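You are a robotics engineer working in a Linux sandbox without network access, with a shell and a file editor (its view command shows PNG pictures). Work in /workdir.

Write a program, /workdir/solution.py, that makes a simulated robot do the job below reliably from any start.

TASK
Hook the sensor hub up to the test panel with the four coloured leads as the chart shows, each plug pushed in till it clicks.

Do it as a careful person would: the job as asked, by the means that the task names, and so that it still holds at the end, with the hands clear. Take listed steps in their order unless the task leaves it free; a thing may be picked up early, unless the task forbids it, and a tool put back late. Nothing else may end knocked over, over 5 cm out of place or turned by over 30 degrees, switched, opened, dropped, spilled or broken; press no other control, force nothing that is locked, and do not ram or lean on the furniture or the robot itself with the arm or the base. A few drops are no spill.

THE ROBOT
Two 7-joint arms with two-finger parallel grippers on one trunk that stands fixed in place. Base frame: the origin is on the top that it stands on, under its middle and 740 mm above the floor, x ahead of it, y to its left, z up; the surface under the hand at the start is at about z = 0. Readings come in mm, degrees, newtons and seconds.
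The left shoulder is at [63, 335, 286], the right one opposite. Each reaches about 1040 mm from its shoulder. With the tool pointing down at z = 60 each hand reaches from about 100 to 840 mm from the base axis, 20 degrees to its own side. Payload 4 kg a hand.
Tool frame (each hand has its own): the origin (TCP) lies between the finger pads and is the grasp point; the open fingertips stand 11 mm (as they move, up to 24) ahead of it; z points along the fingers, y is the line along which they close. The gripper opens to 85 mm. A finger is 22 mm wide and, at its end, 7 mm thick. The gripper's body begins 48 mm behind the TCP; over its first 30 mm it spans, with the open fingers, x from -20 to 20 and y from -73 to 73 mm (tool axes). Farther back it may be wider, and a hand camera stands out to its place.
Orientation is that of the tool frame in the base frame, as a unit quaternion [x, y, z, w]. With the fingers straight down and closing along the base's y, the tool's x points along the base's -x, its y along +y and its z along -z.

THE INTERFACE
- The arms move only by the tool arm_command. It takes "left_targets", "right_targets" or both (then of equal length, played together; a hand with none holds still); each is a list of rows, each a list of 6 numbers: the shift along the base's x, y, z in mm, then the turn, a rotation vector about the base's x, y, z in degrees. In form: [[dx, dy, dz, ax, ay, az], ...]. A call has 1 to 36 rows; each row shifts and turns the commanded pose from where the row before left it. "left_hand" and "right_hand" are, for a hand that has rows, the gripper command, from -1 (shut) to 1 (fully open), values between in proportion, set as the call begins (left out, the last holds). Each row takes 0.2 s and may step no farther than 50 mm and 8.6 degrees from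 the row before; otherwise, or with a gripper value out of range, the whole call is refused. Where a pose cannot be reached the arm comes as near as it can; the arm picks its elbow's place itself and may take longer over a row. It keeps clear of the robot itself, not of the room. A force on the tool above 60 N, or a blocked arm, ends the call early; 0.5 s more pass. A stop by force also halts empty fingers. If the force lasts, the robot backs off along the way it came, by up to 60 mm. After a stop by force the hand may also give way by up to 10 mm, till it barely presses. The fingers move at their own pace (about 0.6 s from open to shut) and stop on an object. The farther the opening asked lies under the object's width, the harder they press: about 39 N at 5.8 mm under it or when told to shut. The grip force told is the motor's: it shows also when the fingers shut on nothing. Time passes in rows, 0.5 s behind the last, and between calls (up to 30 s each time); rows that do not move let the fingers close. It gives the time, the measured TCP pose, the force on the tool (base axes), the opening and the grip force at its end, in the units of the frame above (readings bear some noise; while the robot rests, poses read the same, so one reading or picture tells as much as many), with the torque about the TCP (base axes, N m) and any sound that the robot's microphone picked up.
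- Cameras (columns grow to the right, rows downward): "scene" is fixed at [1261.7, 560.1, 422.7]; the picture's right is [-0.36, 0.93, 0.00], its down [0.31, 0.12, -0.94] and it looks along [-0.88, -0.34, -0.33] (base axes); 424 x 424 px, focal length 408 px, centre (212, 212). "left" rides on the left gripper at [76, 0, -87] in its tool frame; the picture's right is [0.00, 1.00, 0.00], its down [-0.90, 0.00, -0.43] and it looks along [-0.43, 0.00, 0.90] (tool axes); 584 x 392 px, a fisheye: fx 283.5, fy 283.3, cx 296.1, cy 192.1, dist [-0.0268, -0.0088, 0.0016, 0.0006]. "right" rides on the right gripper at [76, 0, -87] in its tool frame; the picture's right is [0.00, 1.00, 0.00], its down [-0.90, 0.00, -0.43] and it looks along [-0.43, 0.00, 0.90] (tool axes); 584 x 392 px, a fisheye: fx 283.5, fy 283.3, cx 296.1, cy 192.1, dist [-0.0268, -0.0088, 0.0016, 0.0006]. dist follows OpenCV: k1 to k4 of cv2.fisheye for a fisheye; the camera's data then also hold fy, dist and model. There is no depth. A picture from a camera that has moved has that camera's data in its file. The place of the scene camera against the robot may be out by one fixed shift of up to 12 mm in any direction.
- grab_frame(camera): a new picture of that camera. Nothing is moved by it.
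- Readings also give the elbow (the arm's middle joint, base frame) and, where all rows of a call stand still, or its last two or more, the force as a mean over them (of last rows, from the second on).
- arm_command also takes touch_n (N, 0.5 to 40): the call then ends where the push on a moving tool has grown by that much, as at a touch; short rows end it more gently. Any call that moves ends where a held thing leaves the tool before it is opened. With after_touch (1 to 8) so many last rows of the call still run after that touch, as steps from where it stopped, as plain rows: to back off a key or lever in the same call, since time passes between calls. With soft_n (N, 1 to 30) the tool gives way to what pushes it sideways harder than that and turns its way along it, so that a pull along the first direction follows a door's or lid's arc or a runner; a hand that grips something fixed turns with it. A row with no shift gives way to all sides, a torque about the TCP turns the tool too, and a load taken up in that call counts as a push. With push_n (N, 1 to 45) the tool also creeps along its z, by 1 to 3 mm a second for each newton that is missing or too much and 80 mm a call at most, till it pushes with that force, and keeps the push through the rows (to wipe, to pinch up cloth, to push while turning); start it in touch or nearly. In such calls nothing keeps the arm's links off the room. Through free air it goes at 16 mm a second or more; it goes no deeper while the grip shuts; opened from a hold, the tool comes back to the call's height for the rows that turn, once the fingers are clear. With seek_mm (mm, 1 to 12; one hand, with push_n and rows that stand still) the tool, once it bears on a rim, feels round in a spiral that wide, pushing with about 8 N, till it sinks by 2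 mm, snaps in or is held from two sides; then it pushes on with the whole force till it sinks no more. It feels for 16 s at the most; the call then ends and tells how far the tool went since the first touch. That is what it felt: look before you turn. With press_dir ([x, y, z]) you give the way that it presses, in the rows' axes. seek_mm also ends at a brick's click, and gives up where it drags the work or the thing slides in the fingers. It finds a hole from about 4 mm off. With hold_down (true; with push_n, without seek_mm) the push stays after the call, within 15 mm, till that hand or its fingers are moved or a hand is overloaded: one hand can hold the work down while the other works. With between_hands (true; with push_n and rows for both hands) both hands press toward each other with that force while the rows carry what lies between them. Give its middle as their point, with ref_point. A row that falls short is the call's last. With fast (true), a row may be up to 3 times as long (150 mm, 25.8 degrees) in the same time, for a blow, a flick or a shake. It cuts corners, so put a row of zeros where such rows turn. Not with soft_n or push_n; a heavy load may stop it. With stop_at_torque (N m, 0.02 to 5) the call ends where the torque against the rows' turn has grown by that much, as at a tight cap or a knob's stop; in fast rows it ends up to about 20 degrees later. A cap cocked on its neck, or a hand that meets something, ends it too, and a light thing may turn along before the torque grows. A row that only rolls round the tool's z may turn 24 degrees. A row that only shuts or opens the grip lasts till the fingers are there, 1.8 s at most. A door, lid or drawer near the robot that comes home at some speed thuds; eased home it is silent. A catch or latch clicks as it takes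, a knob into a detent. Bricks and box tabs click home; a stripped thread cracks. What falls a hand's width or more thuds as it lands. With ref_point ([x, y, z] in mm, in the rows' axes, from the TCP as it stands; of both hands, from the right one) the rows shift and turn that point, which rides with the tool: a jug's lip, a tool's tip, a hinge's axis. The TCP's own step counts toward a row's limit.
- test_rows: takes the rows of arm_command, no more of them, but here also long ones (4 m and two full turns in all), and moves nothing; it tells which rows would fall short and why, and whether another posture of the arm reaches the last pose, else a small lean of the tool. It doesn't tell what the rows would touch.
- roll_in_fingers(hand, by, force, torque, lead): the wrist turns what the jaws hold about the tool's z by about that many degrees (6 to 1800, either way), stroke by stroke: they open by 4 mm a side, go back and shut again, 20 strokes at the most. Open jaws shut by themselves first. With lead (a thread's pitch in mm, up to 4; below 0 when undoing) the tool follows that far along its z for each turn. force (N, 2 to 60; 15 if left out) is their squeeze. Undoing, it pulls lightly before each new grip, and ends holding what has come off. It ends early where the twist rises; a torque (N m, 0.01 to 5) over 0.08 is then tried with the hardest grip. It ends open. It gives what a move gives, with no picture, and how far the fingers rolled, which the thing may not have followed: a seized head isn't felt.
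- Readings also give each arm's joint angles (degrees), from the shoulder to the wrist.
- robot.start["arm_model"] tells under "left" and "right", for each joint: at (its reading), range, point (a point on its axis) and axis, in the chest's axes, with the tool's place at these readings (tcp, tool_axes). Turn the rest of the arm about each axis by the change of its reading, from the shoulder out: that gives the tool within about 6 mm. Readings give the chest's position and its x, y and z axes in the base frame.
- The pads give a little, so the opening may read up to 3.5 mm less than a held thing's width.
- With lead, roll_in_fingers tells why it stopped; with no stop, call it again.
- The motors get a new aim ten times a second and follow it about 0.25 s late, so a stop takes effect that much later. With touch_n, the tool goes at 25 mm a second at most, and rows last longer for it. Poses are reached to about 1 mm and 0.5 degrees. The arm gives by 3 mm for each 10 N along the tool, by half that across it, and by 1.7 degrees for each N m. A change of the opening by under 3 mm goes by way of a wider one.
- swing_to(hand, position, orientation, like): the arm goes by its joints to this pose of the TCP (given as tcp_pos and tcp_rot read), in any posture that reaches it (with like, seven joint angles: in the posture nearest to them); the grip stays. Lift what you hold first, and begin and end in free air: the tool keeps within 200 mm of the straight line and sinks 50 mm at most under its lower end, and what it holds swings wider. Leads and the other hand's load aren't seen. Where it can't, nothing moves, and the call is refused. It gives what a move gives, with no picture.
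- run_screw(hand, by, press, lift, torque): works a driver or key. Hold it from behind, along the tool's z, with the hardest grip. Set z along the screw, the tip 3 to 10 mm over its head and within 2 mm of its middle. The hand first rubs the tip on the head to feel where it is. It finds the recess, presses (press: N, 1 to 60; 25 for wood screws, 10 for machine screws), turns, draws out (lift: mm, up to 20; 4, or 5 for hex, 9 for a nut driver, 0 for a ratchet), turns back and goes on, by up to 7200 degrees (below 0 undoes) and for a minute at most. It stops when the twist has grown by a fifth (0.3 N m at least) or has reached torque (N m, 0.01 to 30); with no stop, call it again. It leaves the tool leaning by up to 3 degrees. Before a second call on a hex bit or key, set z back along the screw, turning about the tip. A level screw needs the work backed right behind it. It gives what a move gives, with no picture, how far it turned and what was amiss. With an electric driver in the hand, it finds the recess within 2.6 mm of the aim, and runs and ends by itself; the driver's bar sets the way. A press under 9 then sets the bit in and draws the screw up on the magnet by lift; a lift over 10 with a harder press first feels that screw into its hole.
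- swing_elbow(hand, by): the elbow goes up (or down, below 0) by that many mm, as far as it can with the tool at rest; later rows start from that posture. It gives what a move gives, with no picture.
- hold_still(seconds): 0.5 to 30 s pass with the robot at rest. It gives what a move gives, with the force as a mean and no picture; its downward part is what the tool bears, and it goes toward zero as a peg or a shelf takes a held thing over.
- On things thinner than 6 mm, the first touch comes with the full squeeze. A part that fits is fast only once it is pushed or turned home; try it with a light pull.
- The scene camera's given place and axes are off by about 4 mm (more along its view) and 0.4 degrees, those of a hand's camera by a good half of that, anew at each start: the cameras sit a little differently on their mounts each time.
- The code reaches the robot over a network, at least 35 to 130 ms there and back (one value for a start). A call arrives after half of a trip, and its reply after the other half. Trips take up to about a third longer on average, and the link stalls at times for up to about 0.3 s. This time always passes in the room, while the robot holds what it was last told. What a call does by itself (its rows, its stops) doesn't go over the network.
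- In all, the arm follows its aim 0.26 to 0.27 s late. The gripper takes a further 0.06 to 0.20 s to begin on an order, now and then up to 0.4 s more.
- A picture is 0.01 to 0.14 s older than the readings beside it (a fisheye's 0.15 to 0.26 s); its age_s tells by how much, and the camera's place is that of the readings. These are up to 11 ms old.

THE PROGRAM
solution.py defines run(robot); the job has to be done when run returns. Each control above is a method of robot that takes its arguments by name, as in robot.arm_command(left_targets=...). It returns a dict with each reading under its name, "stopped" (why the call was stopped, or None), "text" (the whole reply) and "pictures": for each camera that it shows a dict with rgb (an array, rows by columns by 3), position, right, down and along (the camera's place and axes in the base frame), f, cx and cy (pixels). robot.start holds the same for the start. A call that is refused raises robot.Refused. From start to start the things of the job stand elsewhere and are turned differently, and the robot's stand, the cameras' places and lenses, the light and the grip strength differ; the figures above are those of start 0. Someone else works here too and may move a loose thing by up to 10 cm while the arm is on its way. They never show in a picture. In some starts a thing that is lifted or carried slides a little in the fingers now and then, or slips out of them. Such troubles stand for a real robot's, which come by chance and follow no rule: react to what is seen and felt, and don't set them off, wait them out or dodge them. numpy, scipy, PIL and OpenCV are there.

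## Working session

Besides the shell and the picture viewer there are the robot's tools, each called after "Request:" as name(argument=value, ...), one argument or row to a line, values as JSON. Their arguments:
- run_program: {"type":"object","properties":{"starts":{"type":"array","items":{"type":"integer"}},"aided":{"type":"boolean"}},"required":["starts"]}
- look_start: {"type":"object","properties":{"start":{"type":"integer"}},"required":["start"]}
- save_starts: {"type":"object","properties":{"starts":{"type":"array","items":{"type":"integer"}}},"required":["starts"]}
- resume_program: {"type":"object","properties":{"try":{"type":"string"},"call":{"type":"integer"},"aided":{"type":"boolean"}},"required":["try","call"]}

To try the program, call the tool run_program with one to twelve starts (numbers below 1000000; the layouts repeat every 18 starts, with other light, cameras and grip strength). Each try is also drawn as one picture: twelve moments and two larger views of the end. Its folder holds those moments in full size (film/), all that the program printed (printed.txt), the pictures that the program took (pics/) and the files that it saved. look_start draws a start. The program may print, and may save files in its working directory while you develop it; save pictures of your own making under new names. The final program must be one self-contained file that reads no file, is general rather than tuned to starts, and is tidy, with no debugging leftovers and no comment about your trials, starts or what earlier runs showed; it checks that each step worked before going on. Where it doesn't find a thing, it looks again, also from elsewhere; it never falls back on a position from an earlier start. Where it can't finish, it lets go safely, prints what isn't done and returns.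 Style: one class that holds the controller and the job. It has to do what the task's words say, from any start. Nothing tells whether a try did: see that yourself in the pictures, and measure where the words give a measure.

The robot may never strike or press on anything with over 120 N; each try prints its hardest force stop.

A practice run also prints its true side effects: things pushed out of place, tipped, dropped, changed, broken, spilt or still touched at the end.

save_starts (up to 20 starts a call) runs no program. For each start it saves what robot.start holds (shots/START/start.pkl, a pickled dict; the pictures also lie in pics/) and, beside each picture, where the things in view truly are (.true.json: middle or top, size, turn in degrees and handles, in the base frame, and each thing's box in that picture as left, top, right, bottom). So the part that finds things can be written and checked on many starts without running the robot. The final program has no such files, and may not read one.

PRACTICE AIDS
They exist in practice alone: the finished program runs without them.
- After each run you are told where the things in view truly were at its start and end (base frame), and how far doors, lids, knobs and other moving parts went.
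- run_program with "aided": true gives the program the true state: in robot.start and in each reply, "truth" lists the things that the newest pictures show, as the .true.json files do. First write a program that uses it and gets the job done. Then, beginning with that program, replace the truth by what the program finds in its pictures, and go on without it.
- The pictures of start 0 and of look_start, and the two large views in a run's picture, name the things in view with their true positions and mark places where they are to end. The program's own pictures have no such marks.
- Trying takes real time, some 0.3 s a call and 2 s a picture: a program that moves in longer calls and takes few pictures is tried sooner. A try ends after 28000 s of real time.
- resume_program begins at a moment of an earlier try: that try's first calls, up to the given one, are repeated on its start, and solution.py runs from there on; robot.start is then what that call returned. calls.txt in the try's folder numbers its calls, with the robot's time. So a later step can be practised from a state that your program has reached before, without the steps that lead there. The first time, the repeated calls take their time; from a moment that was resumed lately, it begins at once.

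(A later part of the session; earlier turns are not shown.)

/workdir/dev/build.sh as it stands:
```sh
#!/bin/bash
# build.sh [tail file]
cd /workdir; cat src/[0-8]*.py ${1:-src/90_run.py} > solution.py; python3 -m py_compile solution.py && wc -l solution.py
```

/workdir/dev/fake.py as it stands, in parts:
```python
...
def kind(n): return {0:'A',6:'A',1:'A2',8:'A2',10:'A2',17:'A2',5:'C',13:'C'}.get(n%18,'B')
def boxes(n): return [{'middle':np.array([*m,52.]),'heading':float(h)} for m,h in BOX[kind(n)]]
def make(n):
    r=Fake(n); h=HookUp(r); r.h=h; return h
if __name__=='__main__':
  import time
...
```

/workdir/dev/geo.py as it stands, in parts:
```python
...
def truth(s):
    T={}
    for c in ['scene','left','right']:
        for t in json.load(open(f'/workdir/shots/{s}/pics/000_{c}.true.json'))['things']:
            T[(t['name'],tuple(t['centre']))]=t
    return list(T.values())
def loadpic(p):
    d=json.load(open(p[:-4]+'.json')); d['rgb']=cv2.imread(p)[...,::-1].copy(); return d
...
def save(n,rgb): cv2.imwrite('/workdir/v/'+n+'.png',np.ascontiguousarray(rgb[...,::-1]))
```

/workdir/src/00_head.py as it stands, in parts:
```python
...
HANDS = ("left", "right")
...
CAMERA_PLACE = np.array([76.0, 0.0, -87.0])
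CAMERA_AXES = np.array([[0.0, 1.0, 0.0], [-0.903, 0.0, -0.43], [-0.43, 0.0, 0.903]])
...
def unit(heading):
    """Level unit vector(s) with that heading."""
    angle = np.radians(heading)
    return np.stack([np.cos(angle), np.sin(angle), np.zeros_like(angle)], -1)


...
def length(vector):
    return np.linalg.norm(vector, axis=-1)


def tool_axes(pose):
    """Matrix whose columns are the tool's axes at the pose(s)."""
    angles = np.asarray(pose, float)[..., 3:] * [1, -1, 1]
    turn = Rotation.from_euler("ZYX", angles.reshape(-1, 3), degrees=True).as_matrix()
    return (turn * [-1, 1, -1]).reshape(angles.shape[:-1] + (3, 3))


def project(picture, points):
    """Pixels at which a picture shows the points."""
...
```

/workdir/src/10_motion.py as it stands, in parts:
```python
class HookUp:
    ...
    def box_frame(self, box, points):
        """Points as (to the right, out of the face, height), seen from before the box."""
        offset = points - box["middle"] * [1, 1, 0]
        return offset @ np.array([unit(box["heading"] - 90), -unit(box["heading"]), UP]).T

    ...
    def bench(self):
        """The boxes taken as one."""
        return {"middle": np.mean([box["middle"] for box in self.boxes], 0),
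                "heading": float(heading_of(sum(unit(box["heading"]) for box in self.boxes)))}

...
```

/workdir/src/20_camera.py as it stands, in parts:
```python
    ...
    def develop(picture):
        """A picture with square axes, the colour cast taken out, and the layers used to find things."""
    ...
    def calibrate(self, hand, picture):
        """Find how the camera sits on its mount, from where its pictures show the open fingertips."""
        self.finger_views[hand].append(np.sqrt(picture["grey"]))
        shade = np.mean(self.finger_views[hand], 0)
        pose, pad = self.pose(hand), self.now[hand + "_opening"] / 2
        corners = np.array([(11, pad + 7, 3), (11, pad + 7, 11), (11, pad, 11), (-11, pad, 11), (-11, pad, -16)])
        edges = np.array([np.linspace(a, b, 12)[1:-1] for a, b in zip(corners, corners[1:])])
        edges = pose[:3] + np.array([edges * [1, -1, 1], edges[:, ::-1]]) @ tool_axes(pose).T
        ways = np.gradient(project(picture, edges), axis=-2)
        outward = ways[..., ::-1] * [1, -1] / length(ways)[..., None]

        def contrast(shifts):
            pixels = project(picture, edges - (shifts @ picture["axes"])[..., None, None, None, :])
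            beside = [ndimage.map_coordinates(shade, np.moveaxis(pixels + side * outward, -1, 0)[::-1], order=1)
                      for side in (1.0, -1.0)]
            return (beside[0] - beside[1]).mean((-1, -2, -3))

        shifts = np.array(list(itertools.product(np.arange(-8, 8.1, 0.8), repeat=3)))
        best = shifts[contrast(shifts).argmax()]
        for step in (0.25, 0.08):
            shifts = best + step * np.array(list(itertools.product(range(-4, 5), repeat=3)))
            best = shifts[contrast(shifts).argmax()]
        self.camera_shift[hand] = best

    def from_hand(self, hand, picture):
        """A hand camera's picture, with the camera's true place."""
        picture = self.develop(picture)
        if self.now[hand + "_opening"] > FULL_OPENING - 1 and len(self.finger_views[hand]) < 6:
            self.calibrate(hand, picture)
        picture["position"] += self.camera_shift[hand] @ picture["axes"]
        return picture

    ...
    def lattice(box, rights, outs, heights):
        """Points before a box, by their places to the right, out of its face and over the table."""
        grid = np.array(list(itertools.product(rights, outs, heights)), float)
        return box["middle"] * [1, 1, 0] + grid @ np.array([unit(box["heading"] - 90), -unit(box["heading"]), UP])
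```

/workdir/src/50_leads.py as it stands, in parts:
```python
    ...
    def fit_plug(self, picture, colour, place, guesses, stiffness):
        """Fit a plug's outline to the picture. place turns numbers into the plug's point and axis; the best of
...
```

```bash
cd /workdir; cat dev/truths.py; cat dev/t_cal.py; cat /tmp/survey.py; ls v runs shots/0 shots/0/pics; python3 -c "
import sys; sys.path.insert(0,'dev')
import geo
for t in geo.truth(0): print(t)
"
```

```text
import pickle, numpy as np, cv2,sys,json
def ld(s): return pickle.load(open(f'/workdir/shots/{s}/start.pkl','rb'))
names=set()
for s in range(18):
    T={}
    for c in ['scene','left','right']:
        for t in json.load(open(f'/workdir/shots/{s}/pics/000_{c}.true.json'))['things']:
            T[(t['name'],tuple(t['centre']))]=t; names.add(t['name'])
    d=ld(s)
    print(s,'L',d['left_tcp_pos'],'R',d['right_tcp_pos'],'cam',d['pictures']['scene']['position'], d['arm_model']['left']['point'][0], d['arm_model']['right']['point'][0],d['chest position'])
    print('   ',' | '.join(f"{k[0][:1]} {int(k[1][0])},{int(k[1][1])},{int(k[1][2])} y{int(t['yaw'])}" for k,t in sorted(T.items()) if 'plug' in k[0]))
    print('   ',' | '.join(f"{k[0]} {k[1]} y{t['yaw']} {t['size']}" for k,t in sorted(T.items()) if 'plug' not in k[0] and 'lead' not in k[0]))
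print(names)
for k in range(3):
    ims=[]
    for s in range(6*k,6*k+6):
      for c in ['left','right']:
        im=ld(s)['pictures'][c]['rgb'][...,::-1].copy()
        cv2.putText(im,str(s)+c,(5,20),0,0.7,(0,0,255),2); ims.append(im)
    cv2.imwrite(f'/workdir/v/hand{k}.png',np.vstack([np.hstack(ims[i*3:i*3+3]) for i in range(4)]))
from fake import *
import time
S=[];t=time.time()
for n in range(36):
    h=make(n)
    for c in HANDS: h.from_hand(c,h.robot.start['pictures'][c]); S.append(h.camera_shift[c])
S=np.array(S); print(S.mean(0).round(2),S.std(0).round(2),abs(S).max(0).round(1),(time.time()-t)/72)
import pickle,glob
for f in sorted(glob.glob('../runs/009*/log.pkl')):
    n=int(f.split('start')[1].split('/')[0]); h=make(n)
    for c in HANDS: h.from_hand(c,h.robot.start['pictures'][c]); print(n,c,h.camera_shift[c].round(2))
    labels=[]
    for tag,hand,p,pose,J,bx in pickle.load(open(f,'rb')):
        h.now=dict(h.now); h.now[hand+'_tcp_pos']=pose[:3]; h.now[hand+'_tcp_rot']=Rotation.from_matrix(tool_axes(pose)).as_quat(); h.now[hand+'_joint angles']=J
        p=h.from_hand(hand,p); h.boxes=bx; t=time.time()
        if tag.startswith('box'):
            i=int(tag[3]); fit,b=h.find_face(p,bx[i],(-30,30),12,3); print('  ',tag,hand,h.camera_shift[hand].round(2),b['middle'].round(1),round(b['heading'],2),round(fit,3))
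            right=unit(b['heading']-90); labels+=[sample(p, p["grey"], sheet(b["middle"] + o * right + LABEL_RISE * UP, right, -UP, 15, 14, 0.25)) for o in SOCKET_OFFSETS]
        if tag=='chart': print('  ',h.read_chart(p,labels),round(time.time()-t,1))
        if tag.startswith('half'):
            T=[x for x in geo.truth(n) if 'plug' in x['name']]
            for c,l in h.see_leads(p).items():
                for q in l['plugs']:
                    e=min((q['point']-x['centre'] for x in T if x['name'].startswith(c)),key=length)
                    print('    ',c[0],'along %.1f side %.1f m %.2f r %d'%(e@unit(q['heading']),e@unit(q['heading']+90),q['match'],q['range']),end=';')
            print(round(time.time()-t,1))

def run(robot):
    import pickle
    h=HookUp(robot); log=[]
    ph=h.photograph
    def photo(hand):
        p=ph(hand); log.append((h.tag,hand,{k:p[k] for k in p if k not in('grey','chroma','hue','saturation')},h.pose(hand),h.now[hand+'_joint angles'],list(h.boxes)))
        open('log.txt','a').write(f"{h.tag} {hand} {h.now['time']} {h.pose(hand).round()} {h.now[hand+'_joint angles']}\n"); return p
    h.photograph=photo
    cf=h.can_follow
    def can(hand,w):
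        r=cf(hand,w)
        if not r: print('CANNOT',hand,h.pose(hand).round(),np.array(w).round())
        return r
    h.can_follow=can
    try:
        h.tag='high'; h.locate_boxes()
        for i in (0,1):
            h.tag=f'box{i}'; h.survey_box(i)
        b=h.bench(); h.tag='chart'
        pts=np.r_[h.lattice(b,(-280,0,280),(-135,),(45,)),h.lattice(b,(-280,0,280),(-230,),(210,))]
        fac=-unit(b['heading'])*0.87+0.5*UP
        for p in h.views(pts,fac,h.lattice(b,range(-160,161,40),(20,70,120,170),(290,340,390)),1): pass
        for side in (-1,1):
            h.tag=f'half{side}'
            for p in h.views(h.lattice(b,side*np.array([30,230,430]),(20,170,330),(8,)),UP,h.lattice(b,side*np.arange(110,331,40),range(80,301,40),(300,360)),1): pass
    finally:
        pickle.dump(log,open('log.pkl','wb'))
runs:
002_start0
003_start0
004_start0
006_start0
007_start13
007_start24
007_start3
008_start13
008_start20
008_start26
008_start27
008_start4
008_start5
009_start13
009_start20
009_start26

shots/0:
pics
start.pkl

shots/0/pics:
000_left.json
000_left.png
000_left.true.json
000_right.json
000_right.png
000_right.true.json
000_scene.json
000_scene.png
000_scene.true.json

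v:
hand0.png
hand1.png
hand2.png
scene0.png
scene1.png
z.png
z2.png
{'name': 'green lead', 'centre': [512.0, 121.0, 3.0], 'corners': [[339.0, -48.0, 8.0], [339.0, -48.0, 8.0], [687.0, 289.0, 8.0], [687.0, 289.0, 8.0]], 'top_z': 8.0, 'box': [227, 100, 390, 262]}
{'name': 'green plug', 'centre': [316.0, -70.0, 8.0], 'size': [16.0, 16.0, 52.0], 'yaw': 138.0, 'tilt': 90, 'foot_top_z': [0.0, 16.0], 'box': [194, 67, 233, 105]}
{'name': 'green plug', 'centre': [710.0, 311.0, 8.0], 'size': [16.0, 16.0, 52.0], 'yaw': 138.0, 'tilt': 90, 'foot_top_z': [0.0, 16.0]}
{'name': 'yellow lead', 'centre': [358.0, 133.0, 3.0], 'corners': [[165.0, -23.0, 8.0], [165.0, -23.0, 8.0], [550.0, 290.0, 8.0], [550.0, 290.0, 8.0]], 'top_z': 8.0, 'box': [231, -24, 440, 234]}
{'name': 'yellow plug', 'centre': [140.0, -43.0, 8.0], 'size': [16.0, 16.0, 52.0], 'yaw': 133.0, 'tilt': 90, 'foot_top_z': [0.0, 16.0], 'box': [211, -54, 254, -18]}
{'name': 'yellow plug', 'centre': [575.0, 310.0, 8.0], 'size': [16.0, 16.0, 52.0], 'yaw': 139.0, 'tilt': 90, 'foot_top_z': [0.0, 16.0], 'box': [436, 228, 453, 253]}
{'name': 'purple lead', 'centre': [444.0, 382.0, 3.0], 'corners': [[258.0, 227.0, 8.0], [258.0, 227.0, 8.0], [632.0, 535.0, 8.0], [632.0, 535.0, 8.0]], 'top_z': 8.0, 'box': [431, 50, 516, 266]}
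{'name': 'purple plug', 'centre': [233.0, 207.0, 8.0], 'size': [16.0, 16.0, 52.0], 'yaw': -159.0, 'tilt': 90, 'foot_top_z': [0.0, 16.0], 'box': [405, 13, 436, 53]}
{'name': 'purple plug', 'centre': [656.0, 555.0, 8.0], 'size': [16.0, 16.0, 52.0], 'yaw': 155.0, 'tilt': 90, 'foot_top_z': [0.0, 16.0], 'box': [511, 252, 522, 271]}
{'name': 'orange lead', 'centre': [283.0, 299.0, 3.0], 'corners': [[84.0, 150.0, 8.0], [84.0, 150.0, 8.0], [480.0, 449.0, 8.0], [480.0, 449.0, 8.0]], 'top_z': 8.0, 'box': [375, -67, 514, 195]}
{'name': 'orange plug', 'centre': [59.0, 131.0, 8.0], 'size': [16.0, 16.0, 52.0], 'yaw': 131.0, 'tilt': 90, 'foot_top_z': [0.0, 16.0], 'box': [347, -95, 380, -64]}
{'name': 'orange plug', 'centre': [506.0, 468.0, 8.0], 'size': [16.0, 16.0, 52.0], 'yaw': 137.0, 'tilt': 90, 'foot_top_z': [0.0, 16.0], 'box': [510, 193, 521, 217]}
{'name': 'hook-up chart', 'centre': [241.0, 554.0, 133.0], 'size': [420.0, 193.0, 265.0], 'yaw': 47.0, 'tilt': 0, 'foot_top_z': [0.0, 265.0], 'box': [453, -71, 604, 185]}
```

View /workdir/start0/pics/000_scene.png

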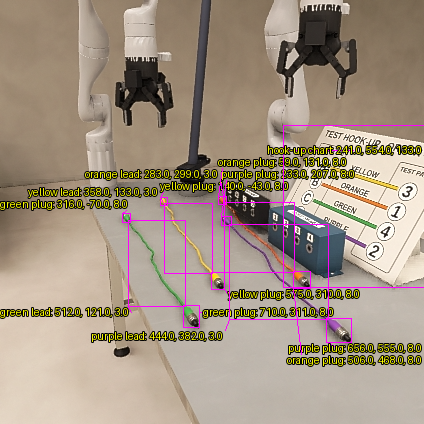

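```bash
cd /workdir/dev; cat > lay.py <<'E'
from fake import *
COL={'yellow':(0,210,230),'orange':(0,120,255),'green':(0,170,0),'purple':(180,0,140)}
def plugs(n):
    out=[]
    T=geo.truth(n)
    for t in T:
        if 'plug' in t['name']:
            c=t['name'].split()[0]; p=np.array(t['centre'],float)
            out.append({'colour':c,'point':p,'yaw':t['yaw']})
    return out
if __name__=='__main__':
  ims=[]
  for n in range(18):
    h=make(n); h.boxes=boxes(n); b=h.bench(); S=0.42
    im=np.full((290,520,3),255,np.uint8)
    def px(p):
        r,o,_=h.box_frame(b,np.array(p,float)); return (int(260+r*S),int(60+o*S))
    for k,bx in enumerate(h.boxes):
        pts=h.lattice(bx,(-96,96),(0,-64),(0,))[[0,1,3,2]]
        cv2.fillPoly(im,[np.array([px(p) for p in pts])],(40,40,40) if k==0 else (200,120,40))
    cv2.circle(im,px((0,0,0)),int(51*S),(100,100,100),-1)
    for hand in HANDS:
        f=h.shoulder[hand]*[1,1,0]; cv2.circle(im,px(f),int(52*S),(150,150,150),-1); cv2.putText(im,hand[0].upper(),px(f),0,0.5,(0,0,255),2)
        cv2.circle(im,px(f),int(265*S),(200,200,255),1); cv2.circle(im,px(f),int(720*S),(200,200,200),1)
    P=plugs(n)
    for q in P:
        u=unit(q['yaw']+90.)
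        other=[r for r in P if r['colour']==q['colour'] and r is not q]
        if other: cv2.line(im,px(q['point']),px(other[0]['point']),COL[q['colour']],1)
        cv2.line(im,px(q['point']-26*u),px(q['point']+26*u),COL[q['colour']],6)
    cv2.putText(im,f'{n} {kind(n)} ({len(P)})',(5,20),0,0.6,(0,0,0),2); cv2.rectangle(im,(0,0),(519,289),(0,0,0),1)
    ims.append(im)
  cv2.imwrite('../v/lay.png',np.vstack([np.hstack(ims[i*3:i*3+3]) for i in range(6)]))
E
python3 lay.py
```

```text
(no output)
```

View /workdir/v/lay.png

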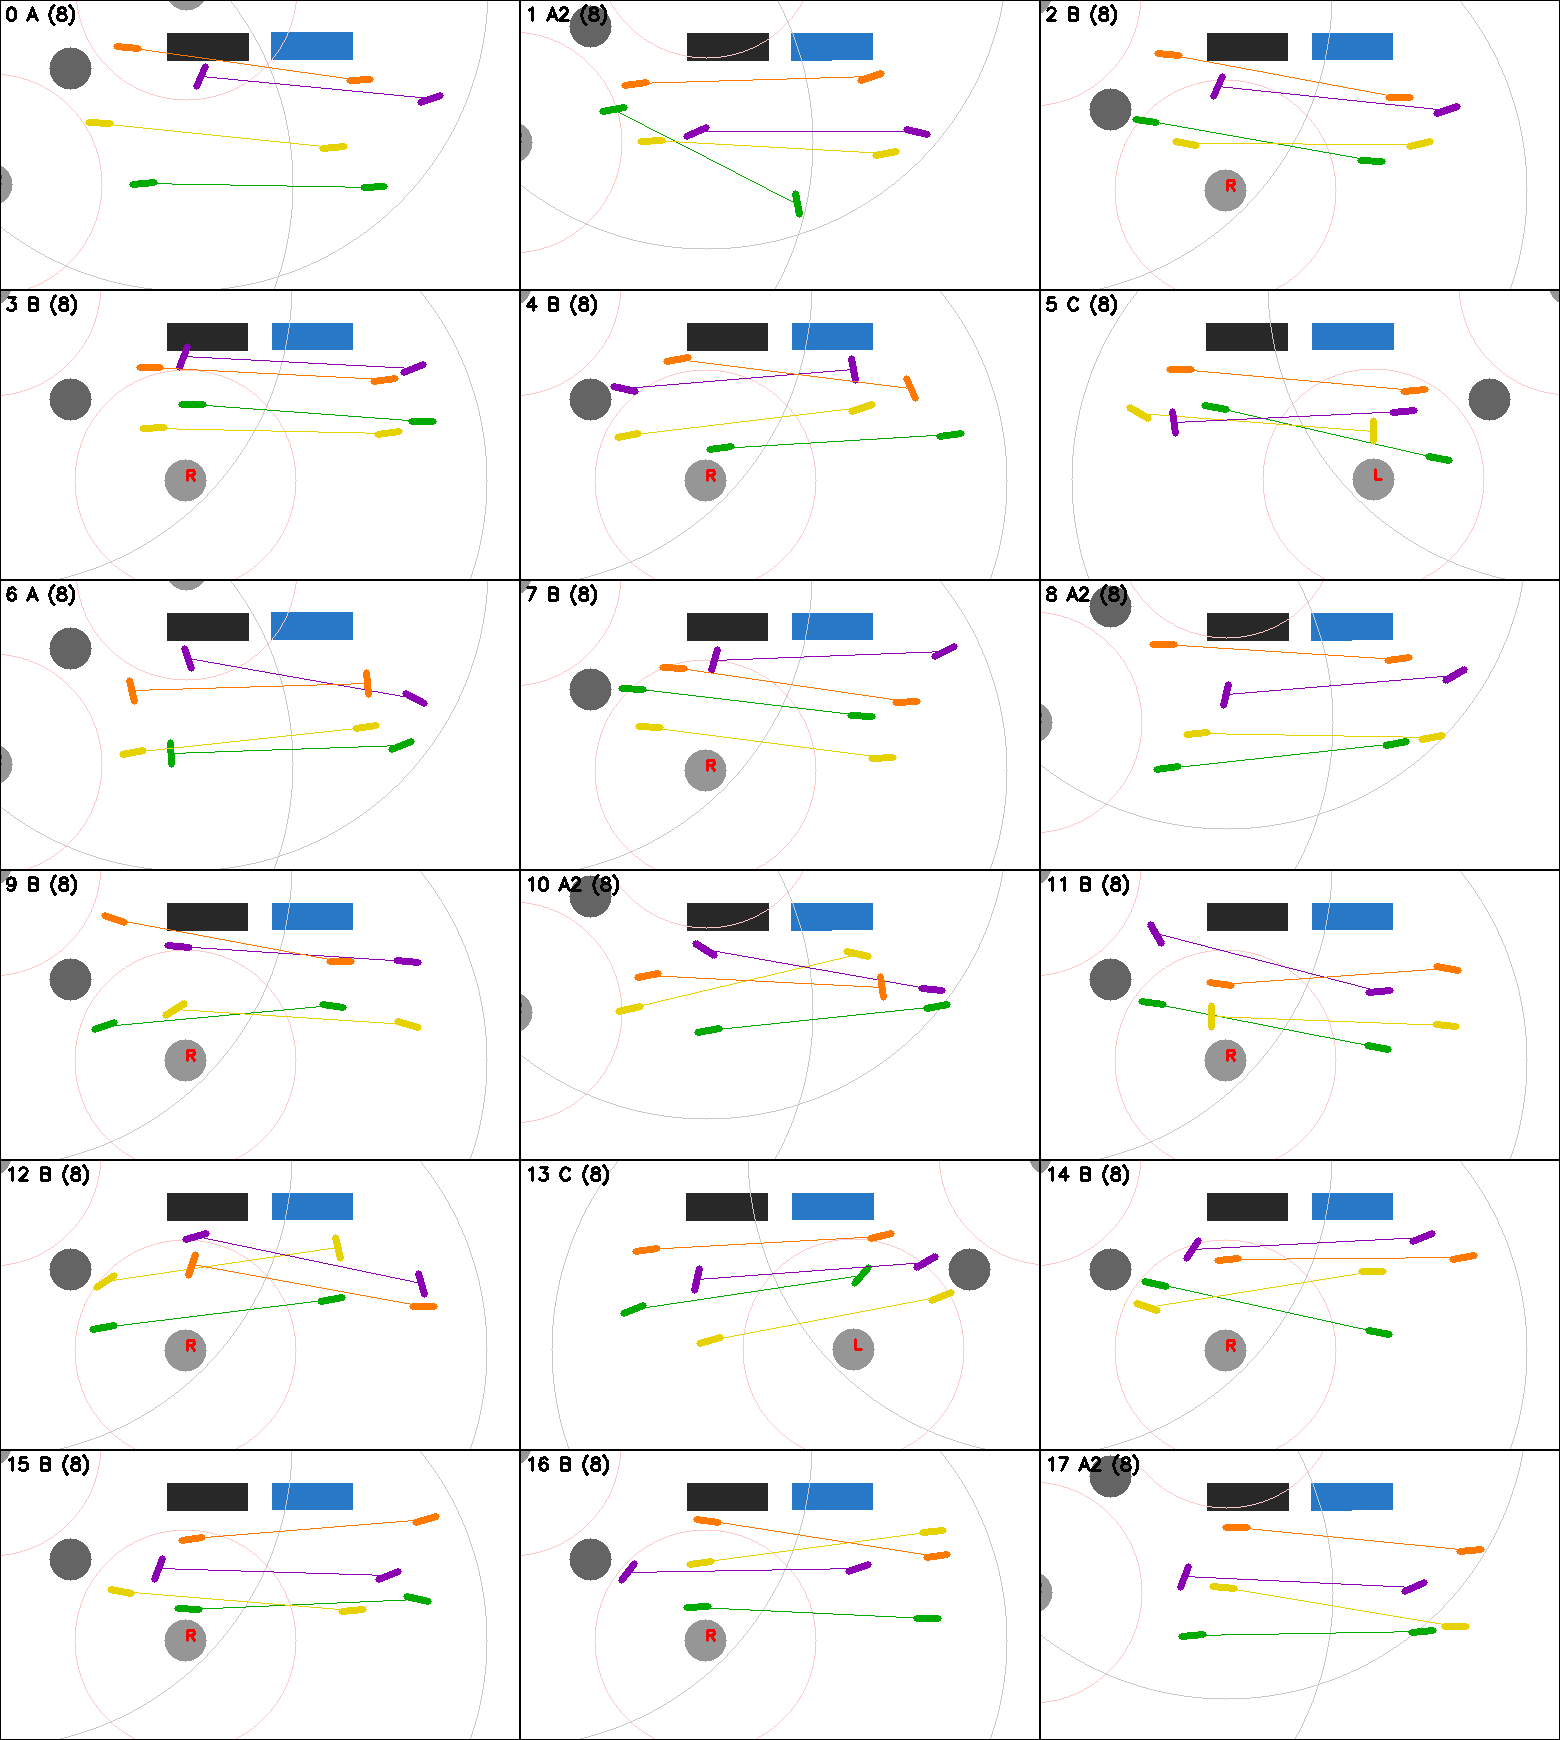

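```bash
cd /workdir/dev; cat > /tmp/o.py <<'E'
import sys; sys.path.insert(0,'/workdir/dev')
from fake import *
ims=[]
for n in range(18):
    h=make(n); h.boxes=boxes(n); b=h.bench(); S=0.5
    o=h.lattice(b,(-520,),(-80,),(4,))[0]
    acc=np.zeros((250,520,3)); W=np.zeros((250,520))
    for c in ('left','right','scene'):
        p=h.develop(h.robot.start['pictures'][c])
        a,bb=np.meshgrid(np.arange(520)/S,np.arange(250)/S)
        X=o+a[...,None]*unit(b['heading']-90)-bb[...,None]*unit(b['heading'])
        m=project(p,X).astype(np.float32)
        im=cv2.remap(p['rgb'],m[...,0],m[...,1],cv2.INTER_CUBIC)
        H,Wd=p['rgb'].shape[:2]
        ok=(m[...,0]>0)&(m[...,0]<Wd-1)&(m[...,1]>0)&(m[...,1]<H-1)
        if c!='scene': ok&=~((m[...,1]>200)&(im.mean(-1)<50))
        d=X-p['position']; w=ok*p['f']*(-d[...,2])/length(d)**2
        acc=np.where((w>W)[...,None],im,acc); W=np.maximum(W,w)
    im=np.ascontiguousarray(acc.astype(np.uint8)[...,::-1]); cv2.putText(im,str(n),(5,20),0,0.6,(0,0,255),2); ims.append(im)
cv2.imwrite('/workdir/v/lay2.png',np.vstack([np.hstack(ims[i*3:i*3+3]) for i in range(6)]))
E
python3 /tmp/o.py
```

```text
(no output)
```

View /workdir/v/lay2.png

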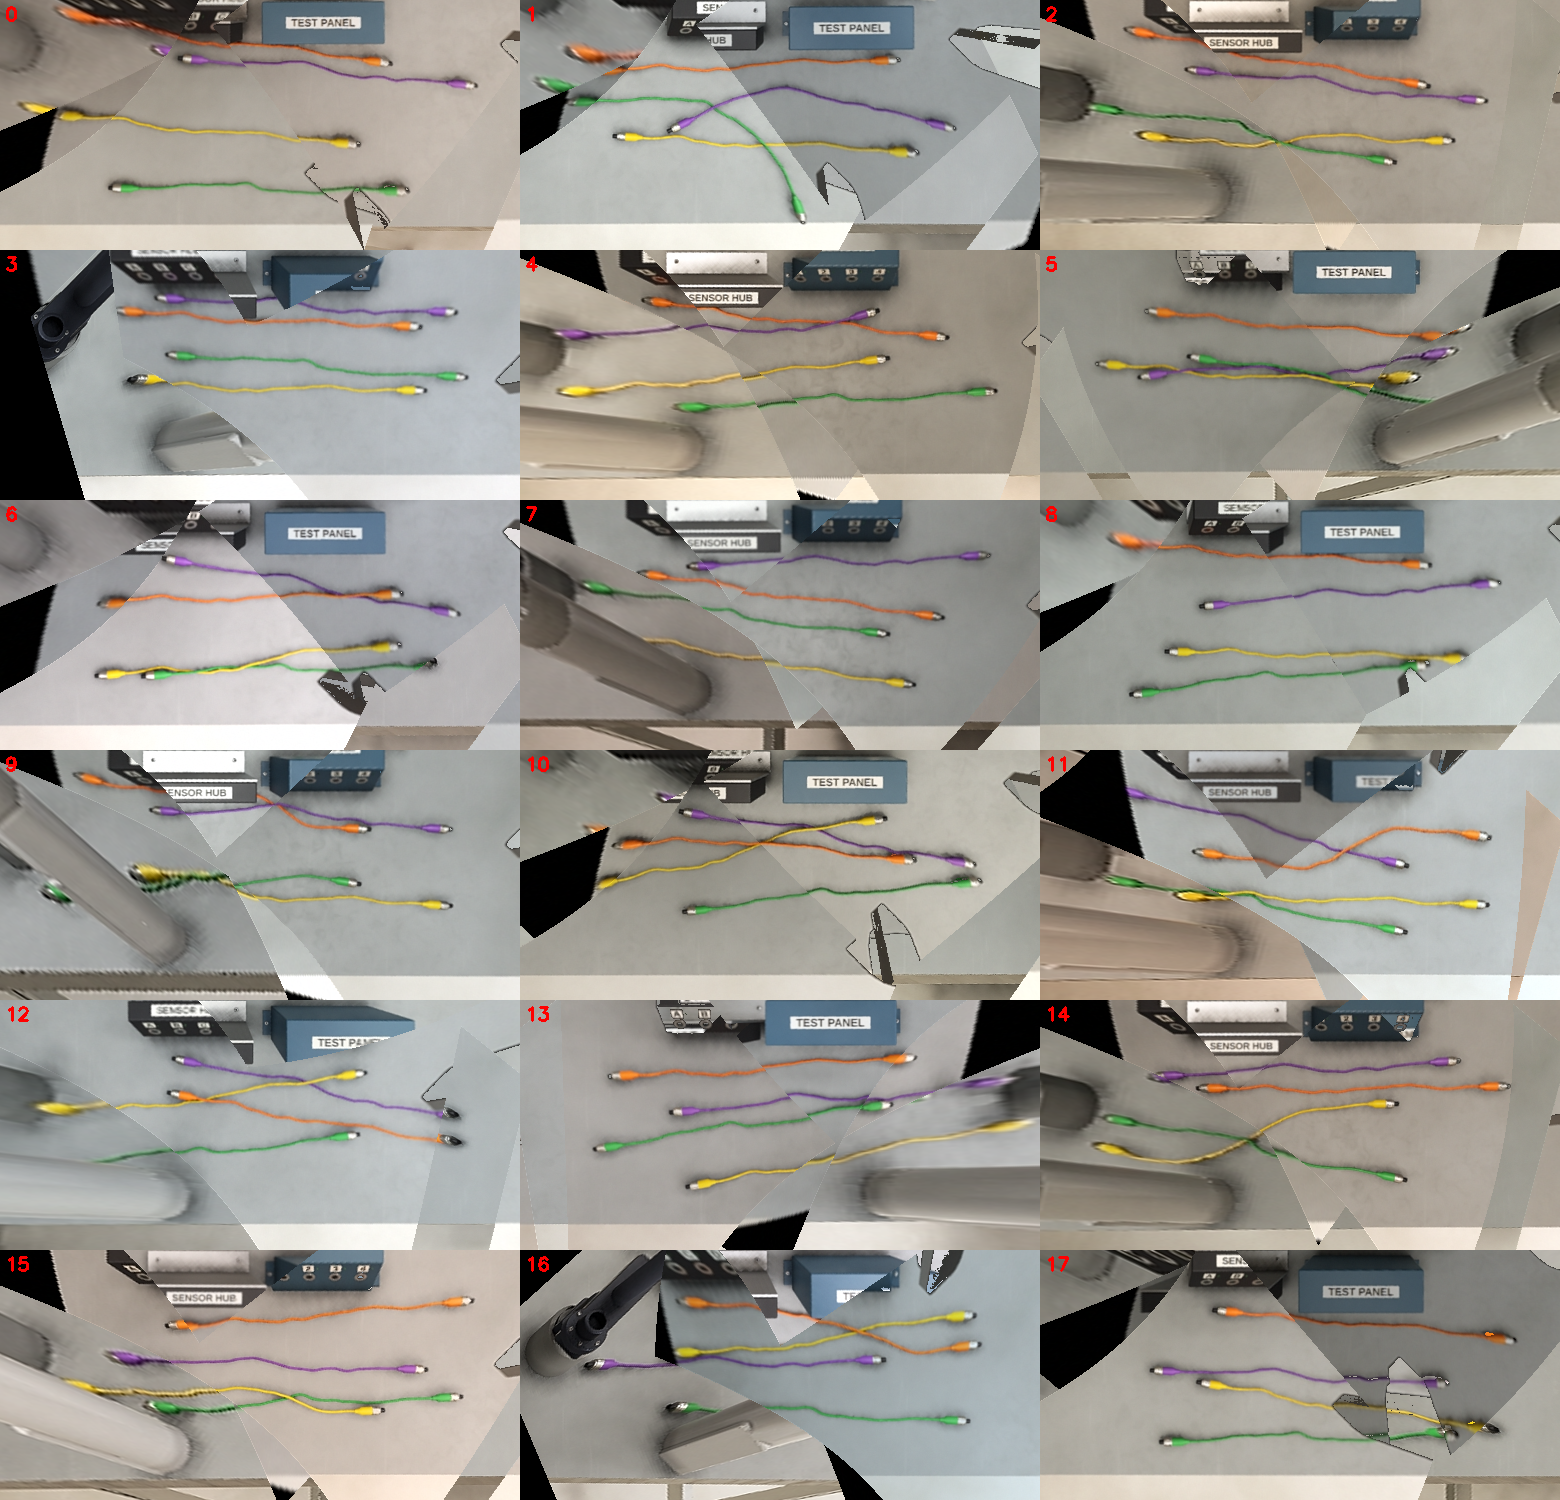

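```bash
cd /workdir; ls runs/003_start0/pics/*.png runs/004_start0/pics/*.png | tr '\n' ' '; python3 - <<'E'
import cv2,numpy as np
ims=[]
for k in ('044','048','051','056'):
    im=cv2.imread(f'/workdir/runs/003_start0/pics/{k}_right.png')[130:392,196:396]; ims.append(cv2.resize(im,None,fx=2,fy=2,interpolation=cv2.INTER_CUBIC))
cv2.imwrite('/workdir/v/z.png',np.hstack(ims))
E
cat dev/explib.py; tail -30 runs/003_start0/printed.txt | cut -c1-400
```

```text
runs/003_start0/pics/000_left.png runs/003_start0/pics/000_right.png runs/003_start0/pics/000_scene.png runs/003_start0/pics/006_right.png runs/003_start0/pics/009_right.png runs/003_start0/pics/013_right.png runs/003_start0/pics/016_right.png runs/003_start0/pics/020_right.png runs/003_start0/pics/023_right.png runs/003_start0/pics/027_right.png runs/003_start0/pics/030_right.png runs/003_start0/pics/034_right.png runs/003_start0/pics/037_right.png runs/003_start0/pics/044_right.png runs/003_start0/pics/048_right.png runs/003_start0/pics/051_right.png runs/003_start0/pics/053_scene.png runs/003_start0/pics/056_right.png runs/003_start0/pics/060_right.png runs/004_start0/pics/062_right.png runs/004_start0/pics/067_right.png runs/004_start0/pics/077_right.png runs/004_start0/pics/083_right.png runs/004_start0/pics/086_right.png runs/004_start0/pics/088_scene.png import numpy as np, time, pickle
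from scipy.spatial.transform import Rotation as Rot
Z=np.array([0,0,1.])
def toolR(head,tilt=0):
    h,t=np.radians([head,tilt]); f=np.array([np.cos(h),np.sin(h),0])
    z=-np.cos(t)*Z+np.sin(t)*f; x=-(np.cos(t)*f+np.sin(t)*Z)
    return np.column_stack([x,np.cross(z,x),z])
class X:
    def __init__(s,robot): s.r=robot; s.last=robot.start; s.n=0
    def pose(s,h): return np.array(s.last[h+'_tcp_pos']),Rot.from_quat(s.last[h+'_tcp_rot']).as_matrix()
    def head(s,h):
        R=s.pose(h)[1]; return np.degrees(np.arctan2(R[1,1],R[0,1]))-90
    def cmd(s,h,rows,grip=None,**k):
        a={h+'_targets':[[float(v) for v in r] for r in rows]}
        if grip is not None: a[h+'_hand']=grip/42.5-1
        t=time.time(); s.last=s.r.arm_command(**a,**k); s.show(h,t); return s.last
    def show(s,h,t):
        l=s.last
        print('t',l['time'],h,l[h+'_tcp_pos'],'F',l[h+'_contact_force'],'T',l[h+'_wrist_torque'],'op',l[h+'_opening'],l[h+'_finger_force'],'stop',l['stopped'],[ (k,l[k]) for k in l if k not in s.r.start and 'allow' not in k and k!='truth'])
    def go(s,h,p,R=None,spin=0,grip=None,step=45,**k):
        p0,R0=s.pose(h)
        if R is None: R=R0
        R1=Rot.from_rotvec([0,0,spin],degrees=True).as_matrix()@R0
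        rv=Rot.from_matrix(R@R1.T).as_rotvec(degrees=True)
        n=int(max(1,np.ceil(np.linalg.norm(np.array(p)-p0)/step),np.ceil((abs(spin)+np.linalg.norm(rv))/8.3)))
        rows=[];Rp=Rot.from_matrix(R0)
        for i in range(1,n+1):
            Ri=Rot.from_rotvec(rv*i/n,degrees=True)*Rot.from_rotvec([0,0,spin*i/n],degrees=True)*Rot.from_matrix(R0)
            rows.append(list((np.array(p)-p0)/n)+list((Ri*Rp.inv()).as_rotvec(degrees=True))); Rp=Ri
        for i in range(0,n,36): s.cmd(h,rows[i:i+36],grip,**k)
        return s.last
    def pic(s,c):
        s.last=s.r.hold_still(seconds=0.5); r=s.r.grab_frame(camera=c); print('pic',c,s.last[c+'_tcp_pos'] if c!='scene' else '',s.last[c+'_tcp_rot'] if c!='scene' else ''); return r['pictures'][c]
t 44.3 right [323.6, -63.0, 71.9] F [0.1, 0.5, -0.5] T [-0.03, 0.01, -0.03] op 16.1 38.7 stop None []
pic right [323.5, -63.1, 71.4] [0.913, 0.408, -0.001, 0.0]
t 48.1 right [304.9, 193.0, 64.7] F [0.4, 0.0, -0.5] T [-0.01, 0.01, 0.03] op 16.1 38.6 stop None []
pic right [304.9, 193.3, 66.0] [0.93, -0.367, 0.002, -0.002]
pic scene  
t 51.6 right [270.5, 225.8, 65.9] F [0.4, -0.2, 0.0] T [0.03, 0.02, 0.01] op 16.1 38.8 stop None []
pic right [270.5, 225.7, 66.5] [0.93, -0.367, -0.002, -0.001]
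t 55.5 right [258.2, 236.7, 64.8] F [0.2, -0.5, -0.3] T [-0.03, 0.02, -0.01] op 16.1 39.3 stop stopped in row 11 (right hand): the force on the tool changed by as much as was asked; the commanded pose now lies on the row's line, as far along as the tool got [('stopped in row 11 (right hand)', "the force on the tool changed by as much as was asked; the commanded pose now lies on the row's line, as 
pic right [258.2, 236.7, 64.8] [0.93, -0.368, 0.0, 0.0]
time: 56.5
left_tcp_pos: [518.8, 560.8, 400.2]
left_tcp_rot: [0.931, -0.366, -0.001, 0.0]
left_contact_force: [-0.7, 0.0, -1.0]
left_mean force: [-0.03, -0.09, 0.19]
left_wrist_torque: [0.0, 0.01, 0.02]
left_opening: 85.4
left_finger_force: 0.0
left_joint angles: [-19.1, 29.2, 16.3, 51.0, -7.9, 100.8, 74.8]
left_elbow: [253.7, 403.4, 650.7]
right_tcp_pos: [258.2, 236.7, 64.8]
right_tcp_rot: [0.93, -0.368, 0.0, 0.0]
right_contact_force: [2.0, -0.4, -0.1]
right_mean force: [0.66, -0.53, -0.5]
right_wrist_torque: [0.0, 0.03, 0.0]
right_opening: 16.1
right_finger_force: 38.8
right_joint angles: [91.7, 58.6, 45.6, 70.8, -41.5, 67.0, -87.7]
right_elbow: [59.0, 32.1, 502.9]
chest position: [-0.1, -0.1, 285.9]
chest axes: [[1.0, 0.0, 0.0], [0.0, 1.0, 0.0], [0.0, 0.0, 1.0]]
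```

View /workdir/v/z.png

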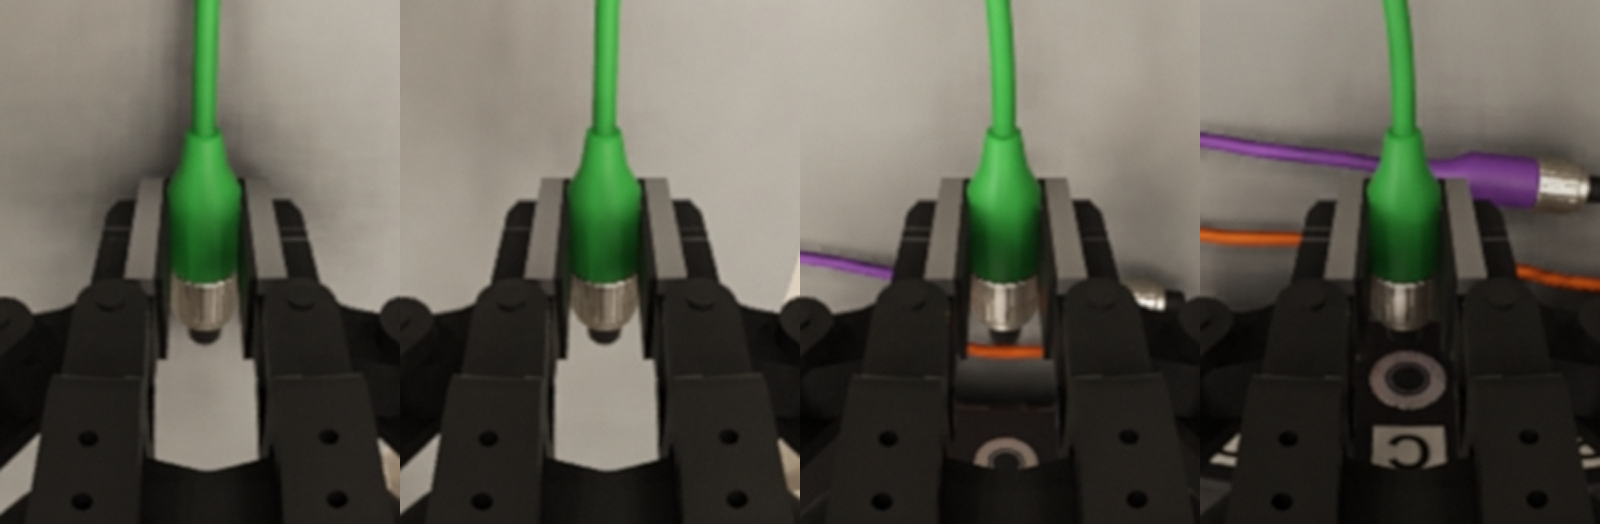

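```bash
cd /workdir; python3 - <<'E'
import re
p='src/20_camera.py'; s=open(p).read()
s=s.replace('''        self.finger_views[hand].append(np.sqrt(picture["grey"]))
        shade = np.mean(self.finger_views[hand], 0)
''','''        self.finger_views[hand].append(np.sqrt(np.minimum(picture["grey"], 0.45)))
        shade = np.quantile(self.finger_views[hand], 0.7, axis=0)
''')
open(p,'w').write(s)
E
dev/build.sh /tmp/empty.py; cd dev; python3 t_cal.py; cat > /tmp/ih.py <<'E'
import sys; sys.path.insert(0,'/workdir/dev')
from fake import *
h=make(0); h.from_hand('right',h.robot.start['pictures']['right']); print(h.camera_shift)
for r,k in (('003','044'),('003','048'),('003','051'),('003','056'),('004','067'),('004','077')):
    p=geo.loadpic(f'/workdir/runs/{r}_start0/pics/{k}_right.png'); p=h.develop(p)
    R=(np.linalg.inv(CAMERA_AXES)@p['axes']).T; u,_,v=np.linalg.svd(R); R=u@v; o=p['position']-R@CAMERA_PLACE
    p['position']=p['position']+h.camera_shift['right']@p['axes']
    place=lambda g:(o+R@[g[0],g[3],g[1]],R@[-np.cos(np.radians(g[2])),0,np.sin(np.radians(g[2]))])
    for st in (0.01,):
        for g in ([-10,16,0,0],[-7,19,5,0]):
            x,m=h.fit_plug(p,'green',place,[np.array(g,float)],st); print(k,o.round(1),x.round(2),round(m,3))
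E
python3 /tmp/ih.py
```

```text
731 solution.py
[ 0.23 -0.46  1.04] [1.48 1.97 2.97] [3.7 5.9 8.4] 0.1551804542541504
13 left [0.72 1.52 0.63]
13 right [ 0.25  0.88 -2.98]
   box0 left [0.33 1.35 0.63] [491.7 321.9  52. ] -45.38 0.895
   box1 right [ 0.33  0.42 -2.73] [314.7 143.7  52. ] -44.3 0.911
   ['yellow', 'orange', 'green', 'purple', 'orange', 'purple', 'yellow', 'green'] 0.6
     y along 0.1 side 0.2 m 0.92 r 362;     o along -0.9 side 0.5 m 0.90 r 547;     o along 0.1 side 0.4 m 0.91 r 408;     g along -0.7 side 0.4 m 0.91 r 494;     g along -0.0 side -0.1 m 0.91 r 402;     p along 0.1 side 0.2 m 0.92 r 357;0.2
     y along 0.8 side 0.9 m 0.90 r 404;     o along -3.6 side 0.6 m 0.86 r 623;     o along 1.6 side 0.8 m 0.91 r 377;     g along 1.6 side 0.7 m 0.90 r 355;     p along -3.5 side -0.1 m 0.89 r 523;     p along 1.2 side 1.2 m 0.90 r 392;0.2
20 left [-1.35 -0.    0.08]
20 right [-1.05  0.33 -0.88]
   box0 left [-1.77  0.08  0.16] [ 313.1 -147.5   52. ] 45.16 0.93
   box1 right [-1.22 -2.02 -2.12] [ 489.  -324.8   52. ] 44.94 0.929
   ['yellow', 'orange', 'green', 'purple', 'orange', 'purple', 'yellow', 'green'] 0.6
     y along -0.6 side 0.3 m 0.90 r 362;     o along 1.3 side -1.5 m 0.89 r 561;     o along -1.0 side 1.1 m 0.91 r 408;     g along -0.7 side 0.5 m 0.90 r 391;     p along -0.9 side 0.5 m 0.89 r 363;0.2
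     y along -1.9 side -3.7 m 0.91 r 378;     o along -0.6 side 3.2 m 0.85 r 618;     o along -0.2 side -4.6 m 0.90 r 380;     g along 0.1 side -3.2 m 0.89 r 355;     p along -0.7 side 2.3 m 0.89 r 510;     p along -1.1 side -4.4 m 0.89 r 413;0.2
26 left [ 1.22 -0.89  0.92]
26 right [ 0.72 -1.51  1.6 ]
   box0 left [1.05 1.76 2.07] [286.5 173.5  52. ] 135.16 0.906
   box1 left [ 1.13 -0.8   0.64] [466.1 347.3  52. ] 135.28 0.948
   ['yellow', 'orange', 'green', 'purple', 'orange', 'purple', 'yellow', 'green'] 0.6
     y along -0.9 side 2.6 m 0.89 r 361;     y along -84.1 side -17.7 m 0.74 r 553;     o along -0.7 side -2.5 m 0.87 r 563;     o along -1.7 side 3.3 m 0.89 r 404;     g along 10.8 side -8.4 m 0.75 r 392;     p along -5.6 side -1.1 m 0.82 r 662;     p along -0.5 side 3.0 m 0.89 r 353;0.2
     y along -2.4 side 3.7 m 0.87 r 624;     y along 1.5 side -2.7 m 0.90 r 360;     o along -2.9 side 4.8 m 0.86 r 704;     o along 1.6 side -3.4 m 0.89 r 369;     g along -2.3 side 4.6 m 0.87 r 696;     g along 1.8 side -2.4 m 0.88 r 362;     p along 0.5 side -2.8 m 0.90 r 372;     p along -1.8 side 4.3 m 0.89 r 566;0.2
{'left': array([0., 0., 0.]), 'right': array([-0.72, -1.68,  1.27])}
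044 [321.9 -63.5  24.8] [-8.910e+00  2.026e+01  6.420e+00 -1.000e-02] 0.926
044 [321.9 -63.5  24.8] [-8.910e+00  2.026e+01  6.420e+00 -1.000e-02] 0.926
048 [323.  -63.3  71.7] [-9.230e+00  2.069e+01  6.340e+00 -1.000e-02] 0.928
048 [323.  -63.3  71.7] [-9.230e+00  2.069e+01  6.340e+00 -1.000e-02] 0.928
051 [304.4 193.5  66.3] [-9.9  21.35  4.95 -0.16] 0.925
051 [304.4 193.5  66.3] [-9.9  21.35  4.95 -0.16] 0.925
056 [270.1 226.   66.9] [-9.68 21.42  5.94 -0.15] 0.931
056 [270.1 226.   66.9] [-9.68 21.42  5.94 -0.15] 0.931
067 [250.3 243.9  69.2] [-9.94 21.45  5.12 -0.14] 0.932
067 [250.3 243.9  69.2] [-9.94 21.45  5.12 -0.14] 0.932
077 [250.  243.8  69.2] [-10.16  21.35   3.51  -0.13] 0.932
077 [250.  243.8  69.2] [-10.16  21.35   3.51  -0.13] 0.932
```

```bash
cd /workdir/dev; cat > /tmp/fc.py <<'E'
import sys; sys.path.insert(0,'/workdir/dev')
from fake import *
import pickle,glob
rows=[]
for n in (20,26):
    h=make(n); L=[(c,h.robot.start['pictures'][c],h.pose(c),h.now[c+'_joint angles']) for c in HANDS]
    L+=[(hand,p,pose,J) for tag,hand,p,pose,J,bx in pickle.load(open(f'../runs/009_start{n}/log.pkl','rb'))]
    ims=[]
    for hand,p,pose,J in sorted(L,key=lambda l:l[0]):
        h=make(n); h.now[hand+'_tcp_pos']=pose[:3]; h.now[hand+'_tcp_rot']=Rotation.from_matrix(tool_axes(pose)).as_quat(); h.now[hand+'_joint angles']=J
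        q=h.develop(p); 
        if 'axes' in p: pass
        loc=(q['position']-pose[:3])@tool_axes(pose)
        q['position']=pose[:3]+tool_axes(pose)@CAMERA_PLACE
        h.calibrate(hand,q); q['position']=q['position']+h.camera_shift[hand]@q['axes']
        print(n,hand,loc.round(2),(q['axes']@tool_axes(pose))[2].round(4),h.camera_shift[hand].round(2),h.now[hand+'_opening'])
        pad=h.now[hand+'_opening']/2
        c=np.array([(11, pad + 7, 3), (11, pad + 7, 11), (11, pad, 11), (-11, pad, 11), (-11, pad, -16)])
        px=project(q,pose[:3]+c@tool_axes(pose).T)
        im=cv2.resize(np.ascontiguousarray((255*(p['rgb'][230:330,370:440]/255)**0.6).astype(np.uint8)),None,fx=3,fy=3,interpolation=cv2.INTER_CUBIC)
        for a in px: cv2.circle(im,tuple(((a-[370,230]+0.5)*3).astype(int)),2,(255,0,0),-1)
        ims.append(im)
    rows.append(np.hstack(ims[:8]))
geo.save('z',np.vstack(rows))
E
python3 /tmp/fc.py
```

```text
20 left [ 75.8  -0.1 -87. ] [-0.4291 -0.0017  0.9033] [-1.43  0.17  0.17] 85.2
20 left [ 7.600e+01  4.000e-02 -8.714e+01] [-4.289e-01  5.000e-04  9.034e-01] [-1.68  1.77  0.33] 85.2
20 left [ 75.74  -0.09 -87.14] [-4.281e-01 -6.000e-04  9.037e-01] [-1.6   2.57  0.25] 85.2
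20 right [ 75.6   0.  -87.2] [-0.4296 -0.0022  0.903 ] [-1.05  0.8  -0.88] 85.1
20 right [ 75.79   0.09 -86.85] [-0.4298 -0.0013  0.9029] [-1.35  0.25 -0.63] 85.1
20 right [ 75.44  -0.1  -87.02] [-4.282e-01 -3.000e-04  9.037e-01] [-3.84 -2.07 -8.01] 85.1
20 right [ 75.52   0.29 -87.26] [-0.4277 -0.001   0.9039] [-1.22 -1.6  -1.46] 85.1
20 right [ 7.534e+01  2.000e-02 -8.706e+01] [-4.285e-01 -5.000e-04  9.035e-01] [ 1.13 -2.23 -7.78] 85.1
26 left [ 75.9  -0.  -86.8] [-0.4318 -0.0011  0.902 ] [ 1.22 -0.88  1.18] 85.3
26 left [ 75.66   0.18 -86.54] [-0.4301 -0.002   0.9028] [ 1.35 -0.63  1.05] 85.3
26 left [ 75.73   0.13 -87.08] [-0.4306 -0.0014  0.9025] [1.35 1.77 1.77] 85.3
26 left [ 7.568e+01  6.000e-02 -8.663e+01] [-0.4302 -0.001   0.9027] [ 1.1  -0.34  1.32] 85.3
26 left [ 75.5    0.25 -86.82] [-0.4285 -0.0022  0.9035] [ 3.53 -1.35 -4.41] 85.3
26 left [ 7.583e+01 -2.000e-02 -8.711e+01] [-0.4303 -0.0018  0.9027] [ 3.53 -1.43 -4.49] 85.3
26 left [ 75.29  -0.5  -87.04] [-4.281e-01  6.000e-04  9.037e-01] [1.05 1.93 1.52] 85.3
26 right [ 75.6   -0.18 -86.9 ] [-4.318e-01 -8.000e-04  9.020e-01] [-0.08 -3.37  3.03] 85.0
```

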